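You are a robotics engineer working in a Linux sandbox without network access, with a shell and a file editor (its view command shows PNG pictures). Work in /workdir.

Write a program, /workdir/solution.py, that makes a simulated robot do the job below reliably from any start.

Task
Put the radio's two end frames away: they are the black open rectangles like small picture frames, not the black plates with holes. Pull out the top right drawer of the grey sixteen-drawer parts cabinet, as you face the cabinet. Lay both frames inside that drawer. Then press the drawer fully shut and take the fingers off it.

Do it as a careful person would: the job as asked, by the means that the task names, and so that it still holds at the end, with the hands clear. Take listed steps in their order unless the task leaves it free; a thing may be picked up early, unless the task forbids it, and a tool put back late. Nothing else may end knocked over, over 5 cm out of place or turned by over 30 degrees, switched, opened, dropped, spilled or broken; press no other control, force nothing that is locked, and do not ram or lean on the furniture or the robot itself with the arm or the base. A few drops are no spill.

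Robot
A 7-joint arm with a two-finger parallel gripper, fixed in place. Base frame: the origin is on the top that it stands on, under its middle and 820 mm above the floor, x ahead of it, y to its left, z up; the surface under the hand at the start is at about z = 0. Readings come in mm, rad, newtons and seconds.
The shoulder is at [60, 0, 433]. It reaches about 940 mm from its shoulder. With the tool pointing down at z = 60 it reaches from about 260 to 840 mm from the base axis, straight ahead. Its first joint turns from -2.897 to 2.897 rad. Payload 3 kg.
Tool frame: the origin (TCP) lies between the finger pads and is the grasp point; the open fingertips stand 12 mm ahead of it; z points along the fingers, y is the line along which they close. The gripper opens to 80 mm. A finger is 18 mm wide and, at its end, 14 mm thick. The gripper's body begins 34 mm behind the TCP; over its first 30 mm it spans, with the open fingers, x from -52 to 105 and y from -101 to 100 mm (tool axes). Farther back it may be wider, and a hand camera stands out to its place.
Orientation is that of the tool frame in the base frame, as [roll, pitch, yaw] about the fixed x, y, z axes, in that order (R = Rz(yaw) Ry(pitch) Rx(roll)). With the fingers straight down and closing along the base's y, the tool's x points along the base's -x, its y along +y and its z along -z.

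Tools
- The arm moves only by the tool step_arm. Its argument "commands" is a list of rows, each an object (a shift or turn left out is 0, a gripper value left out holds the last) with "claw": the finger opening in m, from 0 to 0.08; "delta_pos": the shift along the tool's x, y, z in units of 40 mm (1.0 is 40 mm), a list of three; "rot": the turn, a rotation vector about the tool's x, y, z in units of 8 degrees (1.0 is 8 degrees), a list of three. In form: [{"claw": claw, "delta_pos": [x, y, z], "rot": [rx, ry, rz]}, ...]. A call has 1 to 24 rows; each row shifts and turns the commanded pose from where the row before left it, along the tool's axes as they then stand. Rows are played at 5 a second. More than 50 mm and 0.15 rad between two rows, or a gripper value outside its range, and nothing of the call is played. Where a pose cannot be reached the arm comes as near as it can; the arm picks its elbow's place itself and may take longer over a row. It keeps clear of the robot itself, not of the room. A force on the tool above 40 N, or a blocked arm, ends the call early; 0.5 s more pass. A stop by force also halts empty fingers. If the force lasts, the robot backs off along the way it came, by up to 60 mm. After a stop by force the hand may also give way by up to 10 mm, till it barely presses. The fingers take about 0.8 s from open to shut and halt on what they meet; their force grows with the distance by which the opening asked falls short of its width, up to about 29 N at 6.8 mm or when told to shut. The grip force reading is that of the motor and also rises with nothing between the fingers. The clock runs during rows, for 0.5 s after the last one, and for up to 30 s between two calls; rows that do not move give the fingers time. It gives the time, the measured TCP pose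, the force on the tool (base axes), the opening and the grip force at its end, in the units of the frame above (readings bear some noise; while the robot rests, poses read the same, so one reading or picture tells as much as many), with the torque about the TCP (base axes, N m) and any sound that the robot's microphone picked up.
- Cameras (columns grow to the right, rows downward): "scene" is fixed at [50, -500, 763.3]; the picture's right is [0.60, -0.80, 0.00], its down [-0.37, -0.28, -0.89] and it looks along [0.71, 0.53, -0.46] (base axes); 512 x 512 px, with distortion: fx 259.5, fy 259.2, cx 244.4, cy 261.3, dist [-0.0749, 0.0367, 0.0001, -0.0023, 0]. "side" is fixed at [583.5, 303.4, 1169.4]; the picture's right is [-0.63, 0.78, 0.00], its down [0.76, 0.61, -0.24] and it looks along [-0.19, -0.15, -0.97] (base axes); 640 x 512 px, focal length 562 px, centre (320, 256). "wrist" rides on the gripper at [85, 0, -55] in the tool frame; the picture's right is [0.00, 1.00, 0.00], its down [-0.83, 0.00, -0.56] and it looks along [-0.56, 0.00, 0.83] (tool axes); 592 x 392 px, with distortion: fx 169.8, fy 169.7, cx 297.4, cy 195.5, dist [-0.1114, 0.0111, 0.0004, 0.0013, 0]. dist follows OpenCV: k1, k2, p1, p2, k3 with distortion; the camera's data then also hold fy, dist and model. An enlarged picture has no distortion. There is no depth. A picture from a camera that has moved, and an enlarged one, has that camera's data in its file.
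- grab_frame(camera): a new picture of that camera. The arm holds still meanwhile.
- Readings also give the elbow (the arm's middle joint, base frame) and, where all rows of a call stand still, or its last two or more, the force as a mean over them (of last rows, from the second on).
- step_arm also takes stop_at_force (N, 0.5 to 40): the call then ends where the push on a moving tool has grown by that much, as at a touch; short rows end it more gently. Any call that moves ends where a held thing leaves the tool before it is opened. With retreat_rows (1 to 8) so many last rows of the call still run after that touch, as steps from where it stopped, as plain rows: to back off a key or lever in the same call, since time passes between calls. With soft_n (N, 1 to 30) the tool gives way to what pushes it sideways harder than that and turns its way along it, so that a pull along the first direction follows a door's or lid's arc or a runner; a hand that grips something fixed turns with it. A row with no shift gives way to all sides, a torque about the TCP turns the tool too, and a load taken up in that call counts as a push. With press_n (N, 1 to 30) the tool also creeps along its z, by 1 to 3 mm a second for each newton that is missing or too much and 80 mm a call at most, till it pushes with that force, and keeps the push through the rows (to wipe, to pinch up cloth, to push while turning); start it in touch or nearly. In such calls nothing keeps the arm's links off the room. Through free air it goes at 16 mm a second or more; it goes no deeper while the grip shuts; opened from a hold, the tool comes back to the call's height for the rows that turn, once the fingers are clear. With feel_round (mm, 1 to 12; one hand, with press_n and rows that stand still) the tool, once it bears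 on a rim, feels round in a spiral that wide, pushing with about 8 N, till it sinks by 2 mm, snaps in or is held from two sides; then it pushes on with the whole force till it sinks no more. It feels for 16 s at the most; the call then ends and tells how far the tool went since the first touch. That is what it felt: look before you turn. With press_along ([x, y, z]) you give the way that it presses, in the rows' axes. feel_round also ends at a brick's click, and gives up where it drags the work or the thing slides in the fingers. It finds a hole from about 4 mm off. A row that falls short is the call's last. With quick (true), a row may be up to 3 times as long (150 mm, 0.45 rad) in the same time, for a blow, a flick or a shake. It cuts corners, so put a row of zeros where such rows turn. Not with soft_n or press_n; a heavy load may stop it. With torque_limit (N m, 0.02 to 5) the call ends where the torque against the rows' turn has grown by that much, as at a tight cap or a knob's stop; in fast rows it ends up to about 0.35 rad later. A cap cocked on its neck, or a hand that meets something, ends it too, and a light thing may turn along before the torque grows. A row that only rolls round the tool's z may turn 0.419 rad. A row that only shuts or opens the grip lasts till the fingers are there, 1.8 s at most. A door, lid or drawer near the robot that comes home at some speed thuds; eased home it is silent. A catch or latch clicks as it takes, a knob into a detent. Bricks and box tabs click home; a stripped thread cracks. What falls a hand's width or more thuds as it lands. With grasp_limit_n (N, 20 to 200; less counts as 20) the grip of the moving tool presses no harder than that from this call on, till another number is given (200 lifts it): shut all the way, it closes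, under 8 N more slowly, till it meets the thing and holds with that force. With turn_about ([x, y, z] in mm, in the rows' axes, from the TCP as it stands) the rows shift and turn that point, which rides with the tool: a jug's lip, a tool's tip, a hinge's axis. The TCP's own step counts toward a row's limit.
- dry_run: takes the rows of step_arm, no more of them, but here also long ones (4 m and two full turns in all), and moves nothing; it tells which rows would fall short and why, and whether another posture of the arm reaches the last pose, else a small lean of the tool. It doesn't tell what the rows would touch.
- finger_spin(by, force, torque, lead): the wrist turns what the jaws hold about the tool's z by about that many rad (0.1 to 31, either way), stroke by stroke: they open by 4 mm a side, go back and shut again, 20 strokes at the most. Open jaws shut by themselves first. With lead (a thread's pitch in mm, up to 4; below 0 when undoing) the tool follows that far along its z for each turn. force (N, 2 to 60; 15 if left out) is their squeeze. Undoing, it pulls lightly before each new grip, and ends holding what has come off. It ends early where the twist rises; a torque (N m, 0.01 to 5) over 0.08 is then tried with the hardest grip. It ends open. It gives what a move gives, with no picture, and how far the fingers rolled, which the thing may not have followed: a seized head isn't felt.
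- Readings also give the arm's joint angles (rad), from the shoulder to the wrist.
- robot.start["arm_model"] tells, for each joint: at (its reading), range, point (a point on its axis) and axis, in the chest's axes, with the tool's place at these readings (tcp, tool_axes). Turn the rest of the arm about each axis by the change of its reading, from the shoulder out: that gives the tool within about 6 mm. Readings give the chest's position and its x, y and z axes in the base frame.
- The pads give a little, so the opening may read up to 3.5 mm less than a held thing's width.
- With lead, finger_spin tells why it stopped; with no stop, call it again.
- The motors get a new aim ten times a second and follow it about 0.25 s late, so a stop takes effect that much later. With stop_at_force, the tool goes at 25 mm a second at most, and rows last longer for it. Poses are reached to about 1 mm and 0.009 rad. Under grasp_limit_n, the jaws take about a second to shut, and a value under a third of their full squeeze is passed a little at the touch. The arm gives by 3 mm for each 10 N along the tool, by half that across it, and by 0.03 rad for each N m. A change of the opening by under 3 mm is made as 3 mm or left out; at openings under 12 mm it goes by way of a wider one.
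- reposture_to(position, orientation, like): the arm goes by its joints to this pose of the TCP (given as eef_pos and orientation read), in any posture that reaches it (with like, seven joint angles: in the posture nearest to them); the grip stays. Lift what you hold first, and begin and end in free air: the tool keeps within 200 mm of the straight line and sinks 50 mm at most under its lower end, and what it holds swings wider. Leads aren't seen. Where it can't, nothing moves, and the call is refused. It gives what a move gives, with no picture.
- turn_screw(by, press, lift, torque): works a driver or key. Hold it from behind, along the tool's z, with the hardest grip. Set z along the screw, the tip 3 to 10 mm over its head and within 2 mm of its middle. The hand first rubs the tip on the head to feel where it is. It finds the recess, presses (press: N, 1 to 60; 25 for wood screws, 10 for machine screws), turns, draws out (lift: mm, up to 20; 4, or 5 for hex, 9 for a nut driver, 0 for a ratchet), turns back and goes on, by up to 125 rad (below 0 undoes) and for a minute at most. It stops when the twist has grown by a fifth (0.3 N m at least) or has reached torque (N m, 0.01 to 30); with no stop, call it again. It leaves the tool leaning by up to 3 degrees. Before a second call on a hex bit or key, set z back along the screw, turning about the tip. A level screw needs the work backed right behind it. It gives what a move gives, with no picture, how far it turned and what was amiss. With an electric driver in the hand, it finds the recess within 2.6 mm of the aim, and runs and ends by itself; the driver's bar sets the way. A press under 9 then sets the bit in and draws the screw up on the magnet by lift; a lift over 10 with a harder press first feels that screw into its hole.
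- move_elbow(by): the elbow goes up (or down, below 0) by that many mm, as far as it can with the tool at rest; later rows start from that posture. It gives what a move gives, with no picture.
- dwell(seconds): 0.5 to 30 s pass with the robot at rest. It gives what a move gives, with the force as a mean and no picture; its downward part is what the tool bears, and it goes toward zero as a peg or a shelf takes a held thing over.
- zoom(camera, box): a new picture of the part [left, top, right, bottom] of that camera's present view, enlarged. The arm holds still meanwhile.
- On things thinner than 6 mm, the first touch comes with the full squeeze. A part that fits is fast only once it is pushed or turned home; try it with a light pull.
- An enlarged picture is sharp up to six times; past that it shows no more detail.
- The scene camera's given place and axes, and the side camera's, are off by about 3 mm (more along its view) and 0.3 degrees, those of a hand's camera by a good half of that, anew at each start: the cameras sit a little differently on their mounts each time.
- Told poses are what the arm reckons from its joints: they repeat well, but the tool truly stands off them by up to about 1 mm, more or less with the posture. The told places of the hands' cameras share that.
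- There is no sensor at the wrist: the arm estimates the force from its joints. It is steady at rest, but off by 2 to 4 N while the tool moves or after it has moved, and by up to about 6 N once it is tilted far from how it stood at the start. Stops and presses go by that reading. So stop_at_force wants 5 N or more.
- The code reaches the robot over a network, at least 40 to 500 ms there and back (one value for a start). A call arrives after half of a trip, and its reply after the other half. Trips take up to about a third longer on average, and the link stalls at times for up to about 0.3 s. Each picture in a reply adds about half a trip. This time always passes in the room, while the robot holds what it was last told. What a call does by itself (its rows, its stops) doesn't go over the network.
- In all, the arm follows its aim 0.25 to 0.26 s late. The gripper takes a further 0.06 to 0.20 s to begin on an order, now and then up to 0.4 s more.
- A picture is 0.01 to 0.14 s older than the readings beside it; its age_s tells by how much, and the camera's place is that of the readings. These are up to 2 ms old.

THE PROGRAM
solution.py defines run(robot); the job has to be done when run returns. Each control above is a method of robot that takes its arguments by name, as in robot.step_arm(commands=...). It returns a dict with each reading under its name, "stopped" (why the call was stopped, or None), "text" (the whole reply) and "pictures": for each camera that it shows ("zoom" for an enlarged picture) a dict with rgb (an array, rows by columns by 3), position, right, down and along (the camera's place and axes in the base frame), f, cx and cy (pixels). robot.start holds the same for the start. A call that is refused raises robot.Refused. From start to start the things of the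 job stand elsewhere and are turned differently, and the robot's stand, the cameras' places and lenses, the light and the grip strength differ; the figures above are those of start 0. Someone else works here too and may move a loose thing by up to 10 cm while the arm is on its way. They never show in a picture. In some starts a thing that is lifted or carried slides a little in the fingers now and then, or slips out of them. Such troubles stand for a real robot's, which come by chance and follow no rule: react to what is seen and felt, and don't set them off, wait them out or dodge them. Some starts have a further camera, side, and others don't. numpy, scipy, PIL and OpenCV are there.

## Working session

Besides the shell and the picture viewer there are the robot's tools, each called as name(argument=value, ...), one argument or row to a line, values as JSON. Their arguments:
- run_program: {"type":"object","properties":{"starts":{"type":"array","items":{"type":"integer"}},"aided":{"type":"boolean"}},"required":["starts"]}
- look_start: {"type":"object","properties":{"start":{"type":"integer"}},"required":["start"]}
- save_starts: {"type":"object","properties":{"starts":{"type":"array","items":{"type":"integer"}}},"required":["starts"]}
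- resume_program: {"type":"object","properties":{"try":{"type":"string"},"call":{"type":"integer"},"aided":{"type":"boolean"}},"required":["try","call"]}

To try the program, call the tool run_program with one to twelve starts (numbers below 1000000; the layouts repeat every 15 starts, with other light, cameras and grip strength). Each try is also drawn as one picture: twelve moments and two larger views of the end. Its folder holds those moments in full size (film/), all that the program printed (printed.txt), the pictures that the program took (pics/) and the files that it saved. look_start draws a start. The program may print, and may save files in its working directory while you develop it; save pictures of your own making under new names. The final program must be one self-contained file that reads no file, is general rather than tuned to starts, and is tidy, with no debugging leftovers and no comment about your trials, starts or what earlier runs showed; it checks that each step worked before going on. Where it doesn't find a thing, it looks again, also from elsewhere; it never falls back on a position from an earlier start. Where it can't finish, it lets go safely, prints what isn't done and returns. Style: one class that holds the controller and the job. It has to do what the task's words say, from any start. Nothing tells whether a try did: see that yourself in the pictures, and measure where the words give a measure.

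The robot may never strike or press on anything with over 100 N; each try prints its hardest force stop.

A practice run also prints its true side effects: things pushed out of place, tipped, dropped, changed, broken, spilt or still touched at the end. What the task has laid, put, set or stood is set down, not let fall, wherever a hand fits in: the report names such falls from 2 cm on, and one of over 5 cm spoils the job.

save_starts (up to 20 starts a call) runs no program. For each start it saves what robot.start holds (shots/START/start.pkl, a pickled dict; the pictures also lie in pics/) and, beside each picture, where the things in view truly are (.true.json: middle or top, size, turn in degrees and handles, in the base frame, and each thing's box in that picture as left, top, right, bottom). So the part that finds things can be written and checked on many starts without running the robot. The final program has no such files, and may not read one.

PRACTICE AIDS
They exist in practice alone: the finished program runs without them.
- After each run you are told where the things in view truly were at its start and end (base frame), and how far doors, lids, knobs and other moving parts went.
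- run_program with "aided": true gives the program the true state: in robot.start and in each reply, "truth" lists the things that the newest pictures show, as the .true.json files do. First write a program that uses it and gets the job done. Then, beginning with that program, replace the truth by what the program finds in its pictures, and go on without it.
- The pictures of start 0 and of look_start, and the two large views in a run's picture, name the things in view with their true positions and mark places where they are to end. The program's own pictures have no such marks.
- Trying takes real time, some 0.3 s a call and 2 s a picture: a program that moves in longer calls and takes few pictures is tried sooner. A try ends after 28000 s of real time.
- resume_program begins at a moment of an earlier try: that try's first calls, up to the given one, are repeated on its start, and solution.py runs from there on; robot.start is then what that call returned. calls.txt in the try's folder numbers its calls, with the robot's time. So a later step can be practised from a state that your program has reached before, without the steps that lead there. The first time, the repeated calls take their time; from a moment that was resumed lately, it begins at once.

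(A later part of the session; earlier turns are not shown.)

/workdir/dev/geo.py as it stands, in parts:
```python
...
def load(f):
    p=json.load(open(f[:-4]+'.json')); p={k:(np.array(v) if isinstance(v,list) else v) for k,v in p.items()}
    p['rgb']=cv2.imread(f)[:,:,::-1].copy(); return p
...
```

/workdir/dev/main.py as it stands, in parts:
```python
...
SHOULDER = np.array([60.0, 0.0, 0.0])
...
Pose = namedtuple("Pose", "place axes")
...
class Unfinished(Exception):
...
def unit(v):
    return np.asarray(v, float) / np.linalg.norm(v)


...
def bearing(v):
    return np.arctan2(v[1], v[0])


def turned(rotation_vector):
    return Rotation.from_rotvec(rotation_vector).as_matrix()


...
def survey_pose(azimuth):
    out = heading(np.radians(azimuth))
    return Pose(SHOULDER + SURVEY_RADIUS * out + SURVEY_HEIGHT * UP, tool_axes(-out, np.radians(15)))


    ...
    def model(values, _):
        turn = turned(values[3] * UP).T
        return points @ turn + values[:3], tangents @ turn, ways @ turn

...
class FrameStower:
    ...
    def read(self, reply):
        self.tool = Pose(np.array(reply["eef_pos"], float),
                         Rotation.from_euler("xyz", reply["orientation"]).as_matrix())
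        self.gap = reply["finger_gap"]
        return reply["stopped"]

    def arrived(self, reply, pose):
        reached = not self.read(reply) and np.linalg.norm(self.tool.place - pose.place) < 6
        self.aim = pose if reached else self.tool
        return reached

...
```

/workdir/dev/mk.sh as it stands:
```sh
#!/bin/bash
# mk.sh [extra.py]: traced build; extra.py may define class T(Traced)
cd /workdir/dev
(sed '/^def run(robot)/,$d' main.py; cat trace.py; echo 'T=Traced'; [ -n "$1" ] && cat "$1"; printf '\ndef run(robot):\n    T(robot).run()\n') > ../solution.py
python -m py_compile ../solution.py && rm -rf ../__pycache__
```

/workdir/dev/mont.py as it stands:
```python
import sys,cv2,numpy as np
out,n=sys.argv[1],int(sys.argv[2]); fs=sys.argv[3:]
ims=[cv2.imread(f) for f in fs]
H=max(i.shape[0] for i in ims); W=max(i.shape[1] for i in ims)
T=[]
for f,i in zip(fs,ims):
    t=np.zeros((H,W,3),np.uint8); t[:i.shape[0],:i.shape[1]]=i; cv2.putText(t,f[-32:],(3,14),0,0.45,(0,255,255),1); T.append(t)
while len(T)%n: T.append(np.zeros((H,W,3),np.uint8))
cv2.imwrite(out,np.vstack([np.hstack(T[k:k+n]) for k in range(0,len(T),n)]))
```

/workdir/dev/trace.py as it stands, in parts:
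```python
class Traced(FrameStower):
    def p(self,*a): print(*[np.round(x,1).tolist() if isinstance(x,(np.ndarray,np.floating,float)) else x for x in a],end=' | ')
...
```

View /workdir/dev/m.png

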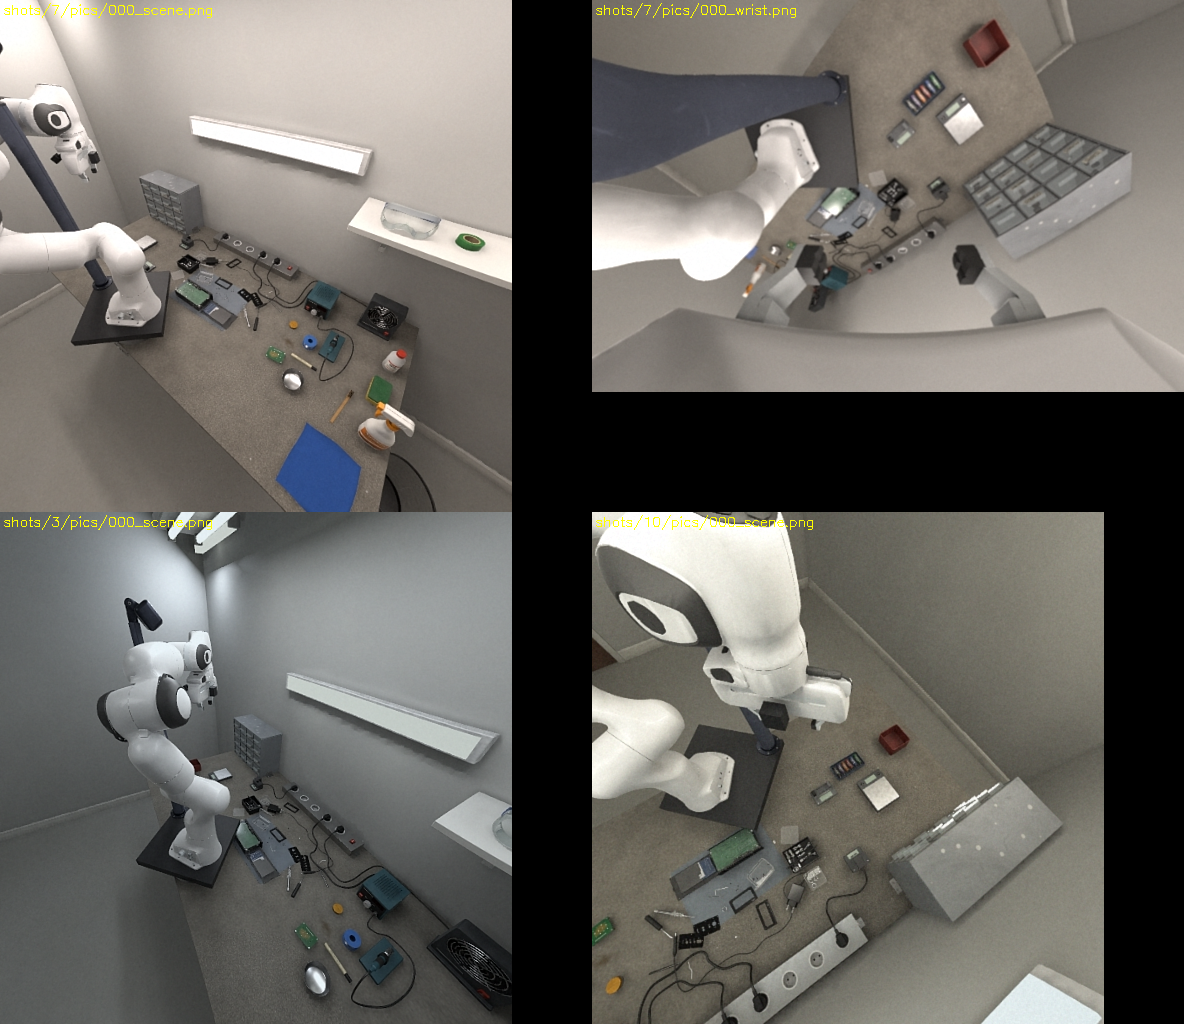

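```bash
cd /workdir/dev; cat > t14.py <<'E'
from geo import *
from scipy.optimize import least_squares
def ray(p,u,v):
    K=np.array([[p['f'],0,p['cx']],[0,p.get('fy',p['f']),p['cy']],[0,0,1.]])
    d=np.array(p['dist']) if p.get('dist') is not None else np.zeros(5)
    x,y=cv2.undistortPointsIter(np.array([[[u,v]]],float),K,d,None,None,(3,100,1e-9))[0,0]
    r=x*p['right']+y*p['down']+p['along']; return p['position'],r/np.linalg.norm(r)
s=load('../shots/7/pics/000_scene.png'); w=load('../shots/7/pics/000_wrist.png'); s10=load('../shots/10/pics/000_scene.png'); s3=load('../shots/3/pics/000_scene.png')
def plane(p,a,b):
    o,r=ray(p,*a); _,q=ray(p,*b); n=np.cross(r,q); return o,n/np.linalg.norm(n)
P=[plane(s,(100,283),(10,118)),plane(w,(240,90),(60,115)),plane(s3,(178,300),(135,115))]
for z in (20,400,700,900):
    A=np.array([n[:2] for o,n in P]); b=np.array([n@o-n[2]*z for o,n in P])
    print(z,np.linalg.lstsq(A,b,rcond=None)[:2], np.linalg.solve(A[:2],b[:2]))
o,r=ray(s10,176,235); print(o+r*(10-o[2])/r[2])
o,r=ray(s,100,283); print(o+r*(10-o[2])/r[2])
E
python t14.py; python mont.py m.png 2 ../shots/7/pics/000_side.png ../shots/10/pics/000_side.png
```

```text
20 (array([-161.85446013,  154.5475881 ]), array([124.46076152])) [-160.32104065  136.94848303]
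400 (array([-165.02733066,  171.40204283]), array([0.27078016])) [-164.95580643  170.58115697]
700 (array([-167.53222844,  184.7081913 ]), array([62.03680752])) [-168.61483204  197.13326798]
900 (array([-169.20216029,  193.57895695]), array([181.5527618])) [-171.05418245  214.83467532]
[-200.81107155  121.71539166   10.        ]
[-246.02799532  266.29241526   10.        ]
```

View /workdir/dev/m.png

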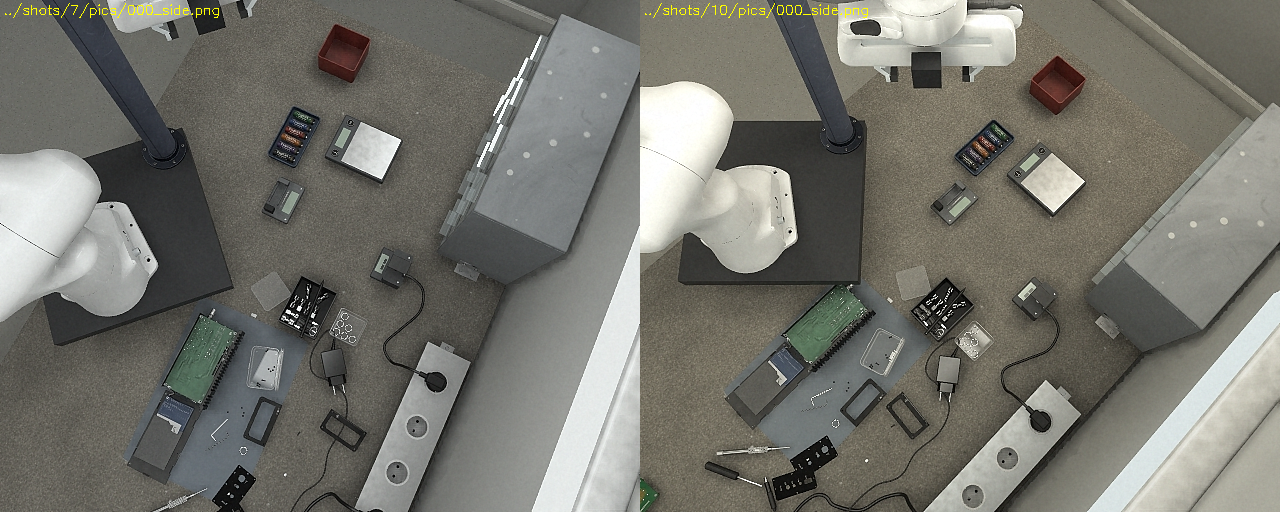

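```bash
cd /workdir; cat > dev/exp8.py <<'E'
class T(Traced):
    def rp(self,pose,like):
        angles = Rotation.from_matrix(pose.axes).as_euler("xyz")
        try:
            kw={} if like is None else {'like':[float(v) for v in like]}
            r=self.robot.reposture_to(position=pose.place.tolist(), orientation=angles.tolist(), **kw)
            print('OK',np.round(pose.place),np.round(r['joint angles'],2),r['time'],r['stopped']); self.arrived(r,pose); return True
        except self.robot.Refused as e:
            print('REF',np.round(pose.place),like is not None,str(e)[:260]); return False
    def run(self):
        print(np.round(self.robot.start['joint angles'],2))
        p=survey_pose(45); like=[bearing(p.place-SHOULDER),-0.4,0,2.3,0,1.0,0]
        print(self.robot.dry_run(commands=[{'delta_pos':[-1,0,0]}]*6))
        try:
            r=self.robot.move_elbow(by=150); print(r['text'][:700]); self.read(r); self.aim=self.tool
        except self.robot.Refused as e: print(e)
        if self.rp(p,like): return
        for k in range(5):
            r=self.robot.step_arm(commands=[{'delta_pos':[-0.7,0,0]}]*2); print(r['text'][:700])
            if self.rp(p,like): return
E
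dev/mk.sh exp8.py
```

```text
(no output)
```

run_program(
  starts=[7],
)

```text
start 7: the program ran to its end; ended at 8 s after 13 calls; force stops 0; side effects: none; picture: runs/020_start7/film.png
truly, at the start (base frame, mm): top right parts cabinet drawer middle [212.0, 728.0, 248.0], slid to 0.0 (shut 0.0, open 125.0); end frame middle [406.0, 185.0, 4.0], turned -42.0 degrees; top right parts cabinet drawer inside top [213.0, 729.0, 231.0], turned -45.0 degrees; end frame middle [474.0, 330.0, 5.0], turned -143.0 degrees
truly, at the end (base frame, mm): top right parts cabinet drawer middle [212.0, 728.0, 248.0], slid to 0.0 (shut 0.0, open 125.0); end frame middle [406.0, 185.0, 4.0], turned -42.0 degrees; end frame middle [474.0, 330.0, 5.0], turned -143.0 degrees
truly, parts that move: top right parts cabinet drawer slides from 0 (shut) to 125 (open) mm: 0 at the start, 0 to 0 on the way, 0 at the end
500.] True it found no way there; nothing moved
time: 4.3
eef_pos: [-44.2, 325.9, 560.2]
orientation: [3.142, 0.0, -3.14]
contact_force: [0.4, 0.0, -0.3]
ft_torque: [-0.13, 0.21, 0.13]
finger_gap: 80.1
grip_force: 0.0
joint angles: [0.524, -1.204, 0.747, 2.299, 0.719, 1.848, 1.077]
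elbow: [-205.0, -87.9, 603.0]
out of reach, approached as far as the arm can: row 1 (row 1: the arm would meet the robot's body; short by 28.0 mm and 0.0 rad)
joints allow a turn about the tool's z of: [1.222, 0.0]
chest position: [-0.0, -0.0, 433.1]
chest axes: [[1.0, 0.0, 0.0], [0.0, 1.0, 0.0], [0.0, 0.0, 1.0]]
REF [322. 262. 500.] True it found no way there; nothing moved
time: 5.5
eef_pos: [-44.2, 325.9, 560.2]
orientation: [3.142, 0.0, -3.14]
contact_force: [0.3, 0.0, -0.3]
ft_torque: [-0.16, 0.19, 0.12]
finger_gap: 80.1
grip_force: 0.0
joint angles: [0.524, -1.204, 0.747, 2.299, 0.719, 1.848, 1.077]
elbow: [-205.0, -87.9, 603.0]
out of reach, approached as far as the arm can: row 1 (row 1: the arm would meet the robot's body; short by 28.0 mm and 0.0 rad)
joints allow a turn about the tool's z of: [1.222, 0.0]
chest position: [-0.0, -0.0, 433.1]
chest axes: [[1.0, 0.0, 0.0], [0.0, 1.0, 0.0], [0.0, 0.0, 1.0]]
REF [322. 262. 500.] True it found no way there; nothing moved
time: 6.7
eef_pos: [-44.2, 325.9, 560.2]
orientation: [3.142, 0.0, -3.14]
contact_force: [0.3, 0.0, -0.4]
ft_torque: [-0.14, 0.22, 0.12]
finger_gap: 80.1
grip_force: 0.0
joint angles: [0.524, -1.204, 0.747, 2.299, 0.719, 1.848, 1.077]
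elbow: [-205.0, -87.9, 603.0]
out of reach, approached as far as the arm can: row 1 (row 1: the arm would meet the robot's body; short by 28.0 mm and 0.0 rad)
joints allow a turn about the tool's z of: [1.222, 0.0]
chest position: [-0.0, -0.0, 433.1]
chest axes: [[1.0, 0.0, 0.0], [0.0, 1.0, 0.0], [0.0, 0.0, 1.0]]
REF [322. 262. 500.] True it found no way there; nothing moved
time: 7.9
eef_pos: [-44.2, 325.9, 560.2]
orientation: [3.142, 0.0, -3.14]
contact_force: [0.3, 0.0, -0.4]
ft_torque: [-0.12, 0.19, 0.13]
finger_gap: 80.1
grip_force: 0.0
joint angles: [0.524, -1.204, 0.747, 2.299, 0.719, 1.848, 1.077]
elbow: [-205.0, -87.9, 603.0]
out of reach, approached as far as the arm can: row 1 (row 1: the arm would meet the robot's body; short by 28.0 mm and 0.0 rad)
joints allow a turn about the tool's z of: [1.222, 0.0]
chest position: [-0.0, -0.0, 433.1]
chest axes: [[1.0, 0.0, 0.0], [0.0, 1.0, 0.0], [0.0, 0.0, 1.0]]
REF [322. 262. 500.] True it found no way there; nothing moved
```

```bash
cd /workdir; head -48 runs/020_start7/printed.txt | cut -c1-900; python dev/mont.py dev/m.png 2 runs/020_start7/film/* 2>/dev/null; ls runs/020_start7/film runs/020_start7/pics
```

```text
[ 0.68 -1.12  0.76  2.28  0.69  1.78  1.24]
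{'stopped': None, 'text': "would fall short: row 2, 3, 4, 5, 6 (row 2: the arm would meet the robot's body; short by 36.0 mm and 0.0 rad; another posture of the arm reaches the last pose)", 'would fall short': "row 2, 3, 4, 5, 6 (row 2: the arm would meet the robot's body; short by 36.0 mm and 0.0 rad; another posture of the arm reaches the last pose)", 'pictures': {}}
time: 1.3
eef_pos: [-82.7, 325.9, 560.3]
orientation: [3.142, 0.0, 3.141]
contact_force: [-0.1, 0.7, 0.2]
ft_torque: [0.0, 0.04, -0.03]
finger_gap: 80.1
grip_force: 0.0
joint angles: [0.771, -1.045, 0.742, 2.29, 0.632, 1.721, 1.311]
elbow: [-153.1, -129.1, 644.0]
out of reach, approached as far as the arm can: row 1
chest position: [-0.0, -0.0, 433.1]
chest axes: [[1.0, 0.0, 0.0], [0.0, 1.0, 0.0], [0.0, 0.0, 1.0]]
REF [322. 262. 500.] True it found no way there; nothing moved
time: 3.1
eef_pos: [-44.0, 326.0, 560.1]
orientation: [3.142, 0.0, -3.14]
contact_force: [0.4, 0.0, -0.3]
ft_torque: [-0.14, 0.21, 0.13]
finger_gap: 80.1
grip_force: 0.0
joint angles: [0.522, -1.204, 0.745, 2.299, 0.719, 1.848, 1.077]
elbow: [-205.0, -87.9, 603.0]
out of reach, approached as far as the arm can: row 2 (row 2: the arm would meet the robot's body; short by 18.0 mm and 0.0 rad)
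joints allow a turn about the tool's z of: [1.222, 0.0]
chest position: [-0.0, -0.0, 433.1]
chest axes: [[1.0, -0.0001, 0.0], [0.0001, 1.0, 0.0], [0.0, 0.0, 1.0]]
REF [322. 262. 500.] True it found no way there; nothing moved
time: 4.3
eef_pos: [-44.2, 325.9, 560.2]
orientation: [3.142, 0.0, -3.14]
contact_force: [0.4, 0.0, -0.3]
ft_torque: [-0.13, 0.21, 0.13]
finger_gap: 80.1
grip_force: 0.0
joint angles: [0.524, -1.204, 0.747, 2.299, 0.719, 1.848, 1.077]
elbow: [-205.0, -87.9, 603.0]
out of reach, approached as far as the arm can: row 1 (row 1: the arm would meet the robot's body; short by 28.0 mm and 0.0 rad)
joints allow a turn about the tool's z of: [1.222, 0.0]
chest position: [-0.0, -0.0, 433.1]
chest axes: [[1.0, 0.0, 0.0], [0.0, 1.0, 0.0], [0.0, 0.0, 1.0]]
REF [322. 262. 500.] True it found no way there; nothing moved
time: 5.5
eef_pos: [-44.2, 325.9, 560.2]
orientation: [3.142, 0.0, -3.14]
contact_force: [0.3, 0.0, -0.3]
ft_torque: [-0.16, 0.19, 0.12]
runs/020_start7/film:
00_0s.png
01_0s.png
02_0s.png
03_5s.png
04_5s.png
05_5s.png
06_5s.png
07_5s.png
08_5s.png
09_8s.png
10_8s.png
11_8s.png

runs/020_start7/pics:
000_scene.json
000_scene.png
000_side.json
000_side.png
000_wrist.json
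000_wrist.png
```

```bash
cd /workdir/dev; cat >> t14.py <<'E'
print('---')
for st,pts in ((7,((163,148),(85,0))),(10,((203,135),(168,0)))):
    d=load(f'../shots/{st}/pics/000_side.png'); print(d['position'])
    o,r=ray(d,*pts[0]); print('foot',o+r*(10-o[2])/r[2])
    if st==7: P.append(plane(d,*pts))
for z in (20,400,700,900):
    for idx in ((0,3),(1,3),(0,1)):
        A=np.array([P[i][1][:2] for i in idx]); b=np.array([P[i][1]@P[i][0]-P[i][1][2]*z for i in idx])
        print(z,idx,np.round(np.linalg.solve(A,b)),end=' ')
    print()
print(s['position'],s['along'])
E
python t14.py | sed -n '/---/,$p'; python - <<'E'
import cv2
a=cv2.imread('/workdir/shots/7/pics/000_scene.png')[:360,:256]; b=cv2.imread('/workdir/runs/020_start7/film/11_8s.png'); print(b.shape)
b=cv2.resize(b,(512,512))[:360,:256]
import numpy as np
cv2.imwrite('m.png',cv2.resize(np.hstack([a,b]),None,fx=2.4,fy=2.4,interpolation=cv2.INTER_CUBIC))
E
```

```text
---
[ 372.6  313.2 1175.2]
foot [-215.97105182  154.90637969   10.        ]
[ 404.2  407.6 1174.1]
foot [-216.45405629  148.00986633   10.        ]
20 (0, 3) [-177.  162.] 20 (1, 3) [-160.  165.] 20 (0, 1) [-160.  137.] 
400 (0, 3) [-172.  181.] 400 (1, 3) [-165.  183.] 400 (0, 1) [-165.  171.] 
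700 (0, 3) [-168.  197.] 700 (1, 3) [-169.  197.] 700 (0, 1) [-169.  197.] 
900 (0, 3) [-166.  207.] 900 (1, 3) [-171.  206.] 900 (0, 1) [-171.  215.] 
[ 400.  -650.   923.3] [ 0.0959  0.7299 -0.6768]
(400, 640, 3)
```

View /workdir/dev/m.png

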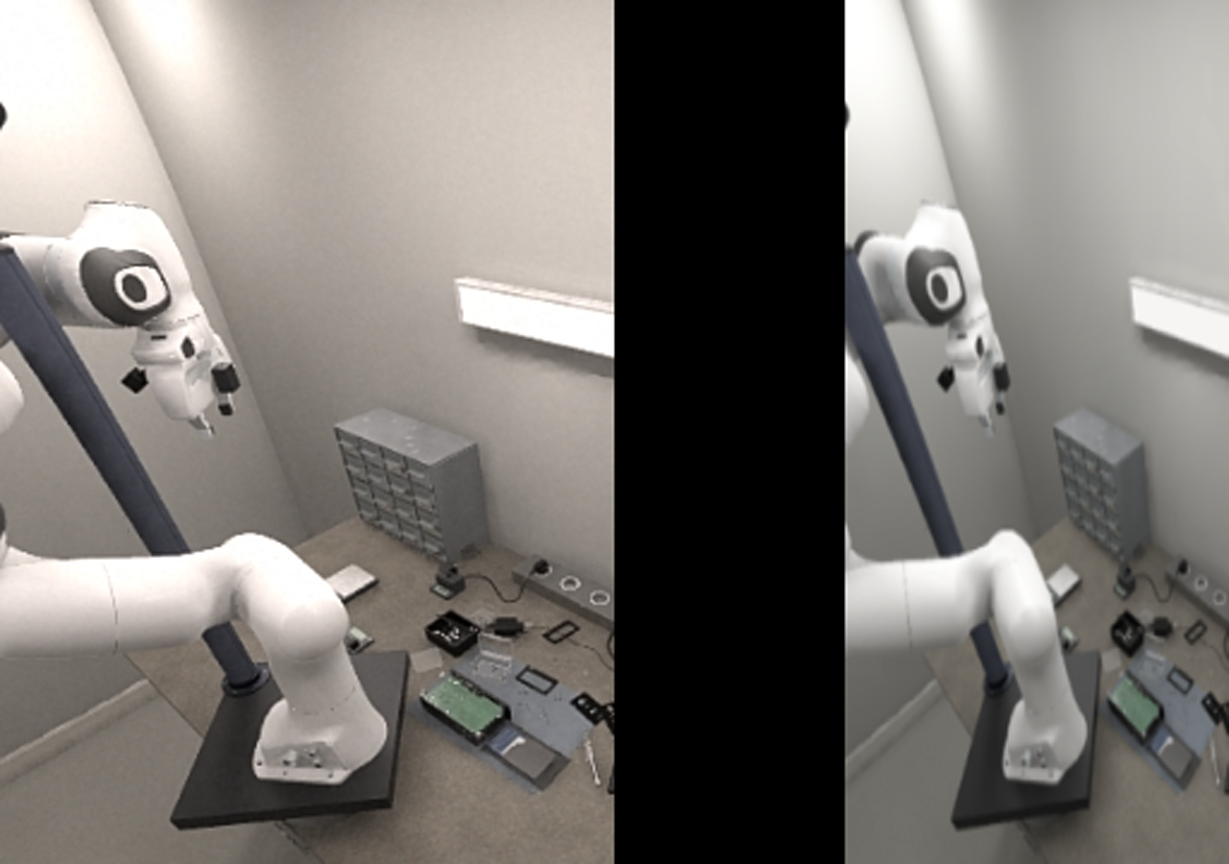

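save_starts(
  starts=[37,52,67,82,97,112,127,142,48,63,78,93,40,55,70,85,41,56,32,47],
)

```text
shots/37: start.pkl, pics/000_scene.true.json, pics/000_wrist.true.json, pics/000_side.true.json
shots/52: start.pkl, pics/000_scene.true.json, pics/000_wrist.true.json, pics/000_side.true.json
shots/67: start.pkl, pics/000_scene.true.json, pics/000_wrist.true.json, pics/000_side.true.json
shots/82: start.pkl, pics/000_scene.true.json, pics/000_wrist.true.json, pics/000_side.true.json
shots/97: start.pkl, pics/000_scene.true.json, pics/000_wrist.true.json, pics/000_side.true.json
shots/112: start.pkl, pics/000_scene.true.json, pics/000_wrist.true.json, pics/000_side.true.json
shots/127: start.pkl, pics/000_scene.true.json, pics/000_wrist.true.json, pics/000_side.true.json
shots/142: start.pkl, pics/000_scene.true.json, pics/000_wrist.true.json, pics/000_side.true.json
shots/48: start.pkl, pics/000_scene.true.json, pics/000_wrist.true.json, pics/000_side.true.json
shots/63: start.pkl, pics/000_scene.true.json, pics/000_wrist.true.json, pics/000_side.true.json
shots/78: start.pkl, pics/000_scene.true.json, pics/000_wrist.true.json, pics/000_side.true.json
shots/93: start.pkl, pics/000_scene.true.json, pics/000_wrist.true.json, pics/000_side.true.json
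shots/40: start.pkl, pics/000_scene.true.json, pics/000_wrist.true.json, pics/000_side.true.json
shots/55: start.pkl, pics/000_scene.true.json, pics/000_wrist.true.json, pics/000_side.true.json
shots/70: start.pkl, pics/000_scene.true.json, pics/000_wrist.true.json, pics/000_side.true.json
shots/85: start.pkl, pics/000_scene.true.json, pics/000_wrist.true.json, pics/000_side.true.json
shots/41: start.pkl, pics/000_scene.true.json, pics/000_wrist.true.json, pics/000_side.true.json
shots/56: start.pkl, pics/000_scene.true.json, pics/000_wrist.true.json, pics/000_side.true.json
shots/32: start.pkl, pics/000_scene.true.json, pics/000_wrist.true.json, pics/000_side.true.json
shots/47: start.pkl, pics/000_scene.true.json, pics/000_wrist.true.json, pics/000_side.true.json
```

```bash
cd /workdir; cat > dev/t15.py <<'E'
import pickle,numpy as np,os,json
for s in sorted(map(int,os.listdir('shots')),key=lambda s:(s%15,s)):
    st=pickle.load(open(f'shots/{s}/start.pkl','rb'))
    pts=np.array(st['arm_model']['point'])+[0,0,433]; e,w=pts[3],pts[4]
    d=(w-e)[:2]; d/=np.linalg.norm(d); m=np.array([-170,168])-w[:2]
    T=json.load(open(f'shots/{s}/pics/000_scene.true.json')); T=T if isinstance(T,list) else T.get('things',T)
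    dr=[np.round(t['centre']).tolist() for t in T if 'drawer' in t['name'] and 'centre' in t][:1]
    print(s%15,s,np.round(st['eef_pos']),np.round(st['joint angles'],2),'mast along %.0f left %.0f'%(m@d,d[0]*m[1]-d[1]*m[0]),dr)
E
python dev/t15.py
```

```text
0 0 [396. -50. 558.] [ 0.03 -0.7  -0.13  2.38 -0.08  1.46 -0.06] mast along -493 left 175 [[665.0, 415.0, 248.0]]
0 15 [ 478. -133.  564.] [-0.29 -0.38 -0.02  2.13 -0.01  1.4  -0.3 ] mast along -621 left 94 [[665.0, 415.0, 248.0]]
1 1 [402. 307. 506.] [ 0.69 -0.31  0.04  2.21  0.01  1.24  0.72] mast along -433 left 275 [[247.0, 693.0, 248.0]]
1 16 [471. 259. 559.] [ 0.51 -0.24  0.04  2.01  0.01  1.37  0.55] mast along -504 left 260 [[247.0, 693.0, 248.0]]
2 2 [466. 166. 606.] [ 0.33 -0.37  0.05  2.01  0.02  1.5   0.37] mast along -503 left 235 [[212.0, 728.0, 248.0]]
2 17 [ 63. 376. 559.] [ 1.21 -0.61  0.27  2.3   0.15  1.43  1.41] mast along -147 left 202 [[212.0, 728.0, 248.0]]
2 32 [395. 323. 606.] [ 0.7  -0.29  0.06  1.94  0.02  1.5   0.75] mast along -429 left 275 [[212.0, 728.0, 248.0]]
2 47 [-66. 384. 518.] [ 1.54 -0.52  0.29  2.34  0.14  1.31  1.75] mast along -100 left 145 [[212.0, 728.0, 248.0]]
3 3 [-59. 384. 598.] [ 1.44 -0.52  0.32  2.13  0.16  1.51  1.72] mast along -106 left 145 [[141.0, 799.0, 248.0]]
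3 18 [-106.  466.  507.] [ 1.18 -0.26  0.66  2.1   0.17  1.26  1.78] mast along -186 left 131 [[141.0, 799.0, 248.0]]
3 48 [208. 348. 512.] [ 1.14 -0.57  0.03  2.42  0.02  1.3   1.15] mast along -229 left 274 [[142.0, 799.0, 248.0]]
3 63 [ -2. 411. 609.] [ 0.91 -0.57  0.6   2.05  0.3   1.57  1.43] mast along -167 left 142 [[141.0, 799.0, 248.0]]
3 78 [  2. 470. 520.] [ 0.96 -0.35  0.64  2.13  0.22  1.3   1.52] mast along -216 left 165 [[141.0, 799.0, 248.0]]
3 93 [ 73. 379. 582.] [ 1.19 -0.59  0.26  2.23  0.14  1.49  1.39] mast along -157 left 207 [[142.0, 799.0, 248.0]]
4 4 [403. 288. 518.] [ 0.65 -0.35  0.04  2.22  0.02  1.27  0.69] mast along -431 left 271 [[665.0, 364.0, 248.0]]
4 19 [404.  76. 505.] [ 0.32 -0.66 -0.09  2.5  -0.05  1.31  0.27] mast along -443 left 237 [[665.0, 364.0, 248.0]]
5 5 [504. -75. 544.] [-0.15 -0.35 -0.02  2.15 -0.    1.34 -0.16] mast along -616 left 130 [[665.0, 365.0, 248.0]]
6 6 [343. 414. 509.] [ 0.91 -0.18  0.06  2.08  0.01  1.25  0.96] mast along -406 left 281 [[247.0, 693.0, 248.0]]
7 7 [-83. 326. 560.] [ 0.68 -1.12  0.76  2.28  0.69  1.78  1.24] mast along -84 left 45 [[212.0, 728.0, 248.0]]
7 37 [118. 518. 556.] [ 1.35 -0.13  0.1   1.9   0.01  1.38  1.45] mast along -294 left 244 [[212.0, 728.0, 248.0]]
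7 52 [107. 362. 501.] [ 1.34 -0.62  0.09  2.47  0.05  1.28  1.39] mast along -150 left 240 [[212.0, 728.0, 248.0]]
7 67 [ 74. 509. 552.] [ 1.08 -0.18  0.42  1.95  0.08  1.36  1.48] mast along -270 left 217 [[212.0, 728.0, 248.0]]
7 82 [158. 523. 508.] [ 1.33 -0.09  0.05  1.98  0.    1.26  1.38] mast along -322 left 256 [[212.0, 728.0, 248.0]]
7 97 [-98. 479. 502.] [ 1.12 -0.23  0.71  2.08  0.16  1.24  1.76] mast along -199 left 137 [[212.0, 728.0, 248.0]]
7 112 [158. 493. 568.] [ 1.32 -0.19  0.05  1.93  0.01  1.4   1.37] mast along -297 left 256 [[212.0, 728.0, 248.0]]
7 127 [327. 344. 586.] [ 0.84 -0.39  0.06  2.08  0.02  1.45  0.89] mast along -360 left 278 [[212.0, 728.0, 248.0]]
7 142 [338. 175. 576.] [ 0.42 -0.73  0.1   2.36  0.06  1.51  0.49] mast along -360 left 238 [[212.0, 728.0, 248.0]]
8 8 [361. 275. 551.] [ 0.68 -0.48  0.05  2.25  0.02  1.38  0.72] mast along -381 left 271 [[247.0, 693.0, 248.0]]
9 9 [375. -40. 528.] [ 0.18 -0.8  -0.22  2.51 -0.16  1.42  0.04] mast along -455 left 216 [[665.0, 364.0, 248.0]]
10 10 [ -8. 376. 559.] [ 1.21 -0.62  0.41  2.28  0.24  1.45  1.52] mast along -120 left 157 [[177.0, 763.0, 248.0]]
10 40 [-70. 480. 532.] [ 0.85 -0.33  0.86  2.03  0.26  1.34  1.63] mast along -211 left 129 [[177.0, 763.0, 248.0]]
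10 55 [-84. 478. 524.] [ 0.89 -0.32  0.86  2.04  0.25  1.32  1.66] mast along -206 left 125 [[177.0, 763.0, 248.0]]
10 70 [182. 397. 556.] [ 1.24 -0.46  0.03  2.22  0.01  1.38  1.26] mast along -237 left 266 [[177.0, 763.0, 248.0]]
10 85 [101. 454. 537.] [ 1.24 -0.34  0.21  2.15  0.07  1.32  1.42] mast along -233 left 229 [[177.0, 763.0, 248.0]]
11 11 [ 27. 514. 602.] [ 0.7  -0.22  0.83  1.79  0.16  1.5   1.51] mast along -264 left 184 [[283.0, 657.0, 248.0]]
11 41 [198. 462. 530.] [ 1.23 -0.25  0.04  2.09  0.01  1.3   1.27] mast along -301 left 266 [[283.0, 657.0, 248.0]]
11 56 [447. 139. 554.] [ 0.3  -0.47  0.04  2.23  0.02  1.38  0.33] mast along -486 left 228 [[283.0, 657.0, 248.0]]
12 12 [420. 268. 545.] [ 0.6  -0.35  0.03  2.15  0.01  1.34  0.63] mast along -447 left 268 [[665.0, 364.0, 248.0]]
13 13 [425. 251. 499.] [ 0.56 -0.36  0.04  2.28  0.01  1.23  0.59] mast along -451 left 264 [[665.0, 364.0, 248.0]]
14 14 [454. 121. 579.] [ 0.22 -0.47  0.06  2.16  0.03  1.44  0.27] mast along -499 left 215 [[665.0, 364.0, 248.0]]
```

```bash
cd /workdir/dev; cat > t16.py <<'E'
from geo import *
exec(open('t14.py').read().split('s=load')[0])
s3=load('../shots/3/pics/000_scene.png')
for uv in ((127,100),(140,104),(155,115),(133,118),(137,135)):
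    o,r=ray(s3,*uv); t=((np.array([-170,168])-o[:2])@r[:2])/(r[:2]@r[:2]); print(uv,np.round(o+t*r))
st=pickle.load(open('../shots/7/start.pkl','rb')); M=st['arm_model']
def fk(q):
    pts=[np.array(p) for p in M['point']]; tcp=np.array(M['tcp']); A=np.array(M['tool_axes']).T
    P=pts+[tcp]
    for j in range(6,-1,-1):
        R=Rot.from_rotvec((q[j]-M['at'][j])*np.array(M['axis'][j])).as_matrix()
        P=[p if k<=j else pts[j]+R@(p-pts[j]) for k,p in enumerate(P)]; A=R@A
    return np.array(P)+[0,0,433],A
def show(q):
    P,A=fk(q); segs=[(P[3],P[4]),(P[4],P[6]),(P[6],P[7]),(P[7]-A[:,2]*60-A[:,1]*100,P[7]-A[:,2]*60+A[:,1]*100),(P[7],P[7]+A@[100,0,-55])]
    d=[]
    for a,b in segs:
        X=np.linspace(a,b,20); d.append(np.min(np.linalg.norm(X-np.c_[np.full(20,-170),np.full(20,168),np.minimum(X[:,2],1050)],axis=1)))
    print(np.round(q,2),'wrist',np.round(P[4]),'tcp',np.round(P[7]),'z',np.round(A[:,2],1),np.round(d))
q=np.array(M['at'])
import sys
for ch in ({3:1.1},{2:0,4:0},{1:-0.3},{3:2.3,1:-0.4,5:1.0}):
    n=q.copy()
    for k,v in ch.items(): n[k]=v
    for t in np.linspace(0,1,5)[:-1]: show(q+(n-q)*t)
    q=n; print()
show(q)
E
python t16.py
```

```text
(127, 100) [-173.  165.  941.]
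(140, 104) [-147.  187.  931.]
(155, 115) [-116.  208.  901.]
(133, 118) [-170.  168.  895.]
(137, 135) [-170.  168.  848.]
[ 0.68 -1.12  0.76  2.28  0.69  1.78  1.24] wrist [-111.  242.  767.] tcp [-82. 326. 560.] z [ 0.  0. -1.] [ 45.  95. 180. 105. 158.]
[ 0.68 -1.12  0.76  1.98  0.69  1.78  1.24] wrist [-194.  210.  840.] tcp [-164.  339.  658.] z [ 0.1  0.2 -1. ] [ 24.  49. 150.  65. 163.]
[ 0.68 -1.12  0.76  1.69  0.69  1.78  1.24] wrist [-276.  150.  894.] tcp [-255.  317.  745.] z [ 0.1  0.4 -0.9] [106. 105. 145.  66. 171.]
[ 0.68 -1.12  0.76  1.39  0.69  1.78  1.24] wrist [-350.   66.  925.] tcp [-347.  262.  815.] z [ 0.1  0.6 -0.8] [201. 188. 193. 128. 201.]

[ 0.68 -1.12  0.76  1.1   0.69  1.78  1.24] wrist [-408.  -33.  930.] tcp [-434.  179.  860.] z [ 0.1  0.8 -0.6] [271. 280. 264. 212. 264.]
[ 0.68 -1.12  0.57  1.1   0.52  1.78  1.24] wrist [-357.  -65.  971.] tcp [-334.  157.  947.] z [ 0.2  0.9 -0.5] [278. 212. 165. 164. 165.]
[ 0.68 -1.12  0.38  1.1   0.35  1.78  1.24] wrist [-304. -107. 1002.] tcp [-230.  104. 1015.] z [ 0.4  0.8 -0.3] [294. 180.  87. 140.  87.]
[ 0.68 -1.12  0.19  1.1   0.17  1.78  1.24] wrist [-253. -157. 1021.] tcp [-127.   25. 1059.] z [ 0.6  0.8 -0.2] [313. 222. 149. 177. 141.]

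[ 0.68 -1.12  0.    1.1   0.    1.78  1.24] wrist [-204. -212. 1027.] tcp [ -33.  -74. 1074.] z [ 0.8  0.6 -0.2] [326. 313. 280. 287. 209.]
[ 0.68 -0.92  0.    1.1   0.    1.78  1.24] wrist [-104. -132. 1084.] tcp [  71.    9. 1085.] z [ 0.7  0.6 -0.4] [303. 284. 283. 282. 184.]
[ 0.68 -0.71  0.    1.1   0.    1.78  1.24] wrist [   2.  -46. 1113.] tcp [ 174.   92. 1068.] z [ 0.6  0.5 -0.6] [275. 282. 317. 325. 240.]
[ 0.68 -0.51  0.    1.1   0.    1.78  1.24] wrist [ 112.   41. 1114.] tcp [ 273.  171. 1025.] z [ 0.5  0.4 -0.7] [275. 315. 394. 388. 338.]

[ 0.68 -0.3   0.    1.1   0.    1.78  1.24] wrist [ 219.  127. 1086.] tcp [362. 243. 957.] z [ 0.4  0.3 -0.8] [281. 392. 493. 465. 444.]
[ 0.68 -0.32  0.    1.4   0.    1.59  1.24] wrist [ 275.  173. 1014.] tcp [410. 281. 871.] z [ 0.4  0.3 -0.9] [280. 445. 551. 514. 503.]
[ 0.68 -0.35  0.    1.7   0.    1.39  1.24] wrist [314. 204. 923.] tcp [440. 305. 766.] z [ 0.3  0.2 -0.9] [278. 485. 590. 546. 541.]
[ 0.68 -0.38  0.    2.    0.    1.2   1.24] wrist [332. 219. 819.] tcp [448. 312. 650.] z [ 0.2  0.2 -0.9] [277. 505. 606. 556. 554.]

[ 0.68 -0.4   0.    2.3   0.    1.    1.24] wrist [327. 215. 710.] tcp [433. 299. 530.] z [ 0.2  0.1 -1. ] [276. 500. 595. 541. 539.]
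```

```bash
cd /workdir; cat > dev/exp8.py <<'E'
def tool_pose(model, joints):
    place, axes = np.array(model["tcp"]), np.array(model["tool_axes"]).T
    for angle, at, point, axis in list(zip(joints, model["at"], model["point"], model["axis"]))[::-1]:
        turn = turned((angle - at) * unit(axis))
        place, axes = point + turn @ (place - point), turn @ axes
    return Pose(place, axes)
class T(Traced):
    def rp(self,pose,like):
        angles = Rotation.from_matrix(pose.axes).as_euler("xyz")
        try:
            kw={} if like is None else {'like':[float(v) for v in like]}
            r=self.robot.reposture_to(position=pose.place.tolist(), orientation=angles.tolist(), **kw)
            print('OK',np.round(pose.place),np.round(r['joint angles'],2),r['time'],r['stopped']); self.arrived(r,pose); self.q=r['joint angles']; return True
        except self.robot.Refused as e:
            print('REF',np.round(pose.place),np.round(like,2),str(e)[:260]); return False
    def run(self):
        st=self.robot.start; q=np.array(st['joint angles'])
        p=survey_pose(45); like=[bearing(p.place-SHOULDER),-0.4,0,2.3,0,1.0,0]
        for ch in ({3:1.7,5:2.0},{3:1.1},{2:0,4:0},{1:-0.3}):
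            for k,v in ch.items(): q[k]=v
            place,axes=tool_pose(st['arm_model'],q)
            self.rp(Pose(place+st['chest position'],axes),q)
            if self.rp(p,like): return
E
dev/mk.sh exp8.py
```

```text
(no output)
```

run_program(
  starts=[7],
)

```text
start 7: the program ran to its end; ended at 10 s after 4 calls; force stops 0; side effects: none; picture: runs/022_start7/film.png
truly, at the start (base frame, mm): top right parts cabinet drawer middle [212.0, 728.0, 248.0], slid to 0.0 (shut 0.0, open 125.0); end frame middle [406.0, 185.0, 4.0], turned -42.0 degrees; top right parts cabinet drawer inside top [213.0, 729.0, 231.0], turned -45.0 degrees; end frame middle [474.0, 330.0, 5.0], turned -143.0 degrees
truly, at the end (base frame, mm): top right parts cabinet drawer middle [212.0, 728.0, 248.0], slid to 0.0 (shut 0.0, open 125.0); end frame middle [406.0, 185.0, 4.0], turned -42.0 degrees; end frame middle [474.0, 330.0, 5.0], turned -143.0 degrees; clear screw box lid middle [325.0, 252.0, 56.0], turned to 95.0 degrees (shut 0.0, open 175.0)
truly, parts that move: top right parts cabinet drawer slides from 0 (shut) to 125 (open) mm: 0 at the start, 0 to 0 on the way, 0 at the end; clear screw box lid turns from 0 (shut) to 175 (open) degrees: 95 at the start, 95 to 95 on the way, 95 at the end
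OK [-246.  282.  711.] [ 1.03 -0.83  0.82  1.74  0.41  1.81  1.5 ] 1.8 None
REF [322. 262. 500.] [ 0.79 -0.4   0.    2.3   0.    1.    0.  ] it found no way there; nothing moved
OK [-410.  163.  820.] [ 1.02 -0.72  1.19  1.14  0.08  1.85  1.56] 4.0 None
OK [322. 262. 500.] [ 0.77 -0.76  0.01  2.65  0.01  0.99 -0.01] 9.8 None
```

```bash
cd /workdir; cat runs/018_start1/printed.txt | cut -c1-700 | head -12; ls runs/018_start1/pics | grep png | wc -l; cd dev; python - <<'E'
from geo import *
import glob
for f in sorted(glob.glob('../runs/018_start1/pics/*.png'))[:60]:
    p=load(f); print(f[-14:],np.round(p['position']).astype(int),p['rgb'].shape[:2],round(p['f']),end=' ; ')
E
```

```text
pick [453, 355, 5] c3 w7 7.4 | hand 0.84 0.1 4.7  | z 256.4 | dark 2078 | 
pick [453, 162, 5] c1 w11 8.2 | STOP 144.7 [405, 340, 108] stopped in row 11: the held thing left the tool; the commanded pose is | SHORT [405.0, 340.4, 108.5] [276.0, 468.9, 108.6] | none at [405, 340, 5] | none at [-53, 474, 50] | none at [270, 282, 50] | none at [269, 335, 5] | none at [268, 334, 5] | 
pick [-54, 503, 23] c0 w10 None | 
pick [-54, 503, 22] c0 w10 None | 
pick [-54, 503, 22] c0 w10 None | 
pick [-54, 503, 24] c0 w10 None | 
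pick [-54, 502, 23] c0 w10 None | 
pick [-54, 503, 22] c0 w10 None | none at [-59, 484, 21] | none at [270, 282, 50] | 
pick [-54, 503, 23] c0 w10 None | 
pick [-54, 503, 24] c0 w10 None | 
pick [-54, 503, 23] c0 w10 None | 
124
/000_scene.png [ 400 -500  923] (512, 512) 246 ; s/000_side.png [ 501  351 1162] (512, 640) 579 ; /000_wrist.png [317 306 561] (392, 592) 170 ; s/004_zoom.png [253 193 532] (393, 592) 334 ; s/005_zoom.png [253 193 532] (393, 592) 296 ; /007_wrist.png [253 193 532] (392, 592) 170 ; s/010_zoom.png [333  23 532] (393, 592) 296 ; /011_wrist.png [333  23 532] (392, 592) 170 ; s/014_zoom.png [ 84 272 531] (393, 592) 295 ; /015_wrist.png [ 84 272 531] (392, 592) 170 ; s/019_zoom.png [  8 568 406] (393, 592) 391 ; s/021_zoom.png [ 75 500 372] (393, 592) 341 ; s/038_zoom.png [113 557 399] (393, 592) 467 ; s/043_zoom.png [370 319 285] (393, 592) 328 ; s/046_zoom.png [403 349 285] (393, 592) 265 ; s/048_zoom.png [443 305 285] (393, 592) 268 ; s/049_zoom.png [443 305 285] (393, 592) 717 ; s/055_zoom.png [394 416 134] (393, 592) 615 ; s/064_zoom.png [221 414 164] (393, 592) 352 ; s/073_zoom.png [113 556 399] (393, 592) 463 ; s/078_zoom.png [336 139 285] (393, 592) 324 ; s/080_zoom.png [378 155 285] (393, 592) 261 ; s/082_zoom.png [400  99 285] (393, 592) 263 ; s/083_zoom.png [400  99 285] (393, 592) 714 ; s/089_zoom.png [515 103 136] (393, 592) 610 ; s/100_zoom.png [312 290 286] (393, 592) 321 ; s/102_zoom.png [344 322 285] (393, 592) 258 ; s/104_zoom.png [386 279 285] (393, 592) 262 ; s/108_zoom.png [-59 369 400] (393, 592) 396 ; s/110_zoom.png [-69 413 400] (393, 592) 330 ; s/112_zoom.png [-11 426 400] (393, 592) 332 ; s/113_zoom.png [-11 426 400] (393, 592) 983 ; s/116_zoom.png [-71 386 400] (393, 592) 425 ; s/118_zoom.png [-82 429 400] (393, 592) 357 ; s/120_zoom.png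 [-24 444 400] (393, 592) 361 ; s/124_zoom.png [186 218 330] (393, 592) 321 ; s/126_zoom.png [212 255 330] (393, 592) 259 ; s/128_zoom.png [260 218 330] (393, 592) 262 ; s/131_zoom.png [189 265 286] (393, 592) 322 ; s/133_zoom.png [214 302 285] (393, 592) 261 ; s/135_zoom.png [264 272 285] (393, 592) 264 ; s/138_zoom.png [253 192 531] (393, 592) 296 ; s/140_zoom.png [189 263 285] (393, 592) 321 ; s/142_zoom.png [212 301 285] (393, 592) 258 ; s/145_zoom.png [264 269 285] (393, 592) 262 ; s/147_zoom.png [332  23 531] (393, 592) 295 ; s/150_zoom.png [ 83 271 531] (393, 592) 296 ; s/152_zoom.png [-64 377 400] (393, 592) 415 ; s/154_zoom.png [-75 420 399] (393, 592) 351 ; s/156_zoom.png [-17 435 400] (393, 592) 355 ; s/157_zoom.png [-17 435 400] (393, 592) 919 ; s/162_zoom.png [  5 441 152] (393, 592) 566 ; s/165_zoom.png [-65 377 400] (393, 592) 421 ; s/167_zoom.png [-75 421 400] (393, 592) 360 ; s/170_zoom.png [-17 435 399] (393, 592) 361 ; s/171_zoom.png [-17 435 399] (393, 592) 919 ; s/175_zoom.png [  6 441 153] (393, 592) 568 ; s/179_zoom.png [-65 377 400] (393, 592) 426 ; s/181_zoom.png [-76 421 400] (393, 592) 362 ; s/183_zoom.png [-18 436 400] (393, 592) 364 ; 
```

```bash
cd /workdir/runs/018_start1/pics; python ../../../dev/mont.py ../../../dev/m.png 2 100_zoom.png 102_zoom.png 104_zoom.png 138_zoom.png 157_zoom.png 162_zoom.png
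```

```text
(no output)
```

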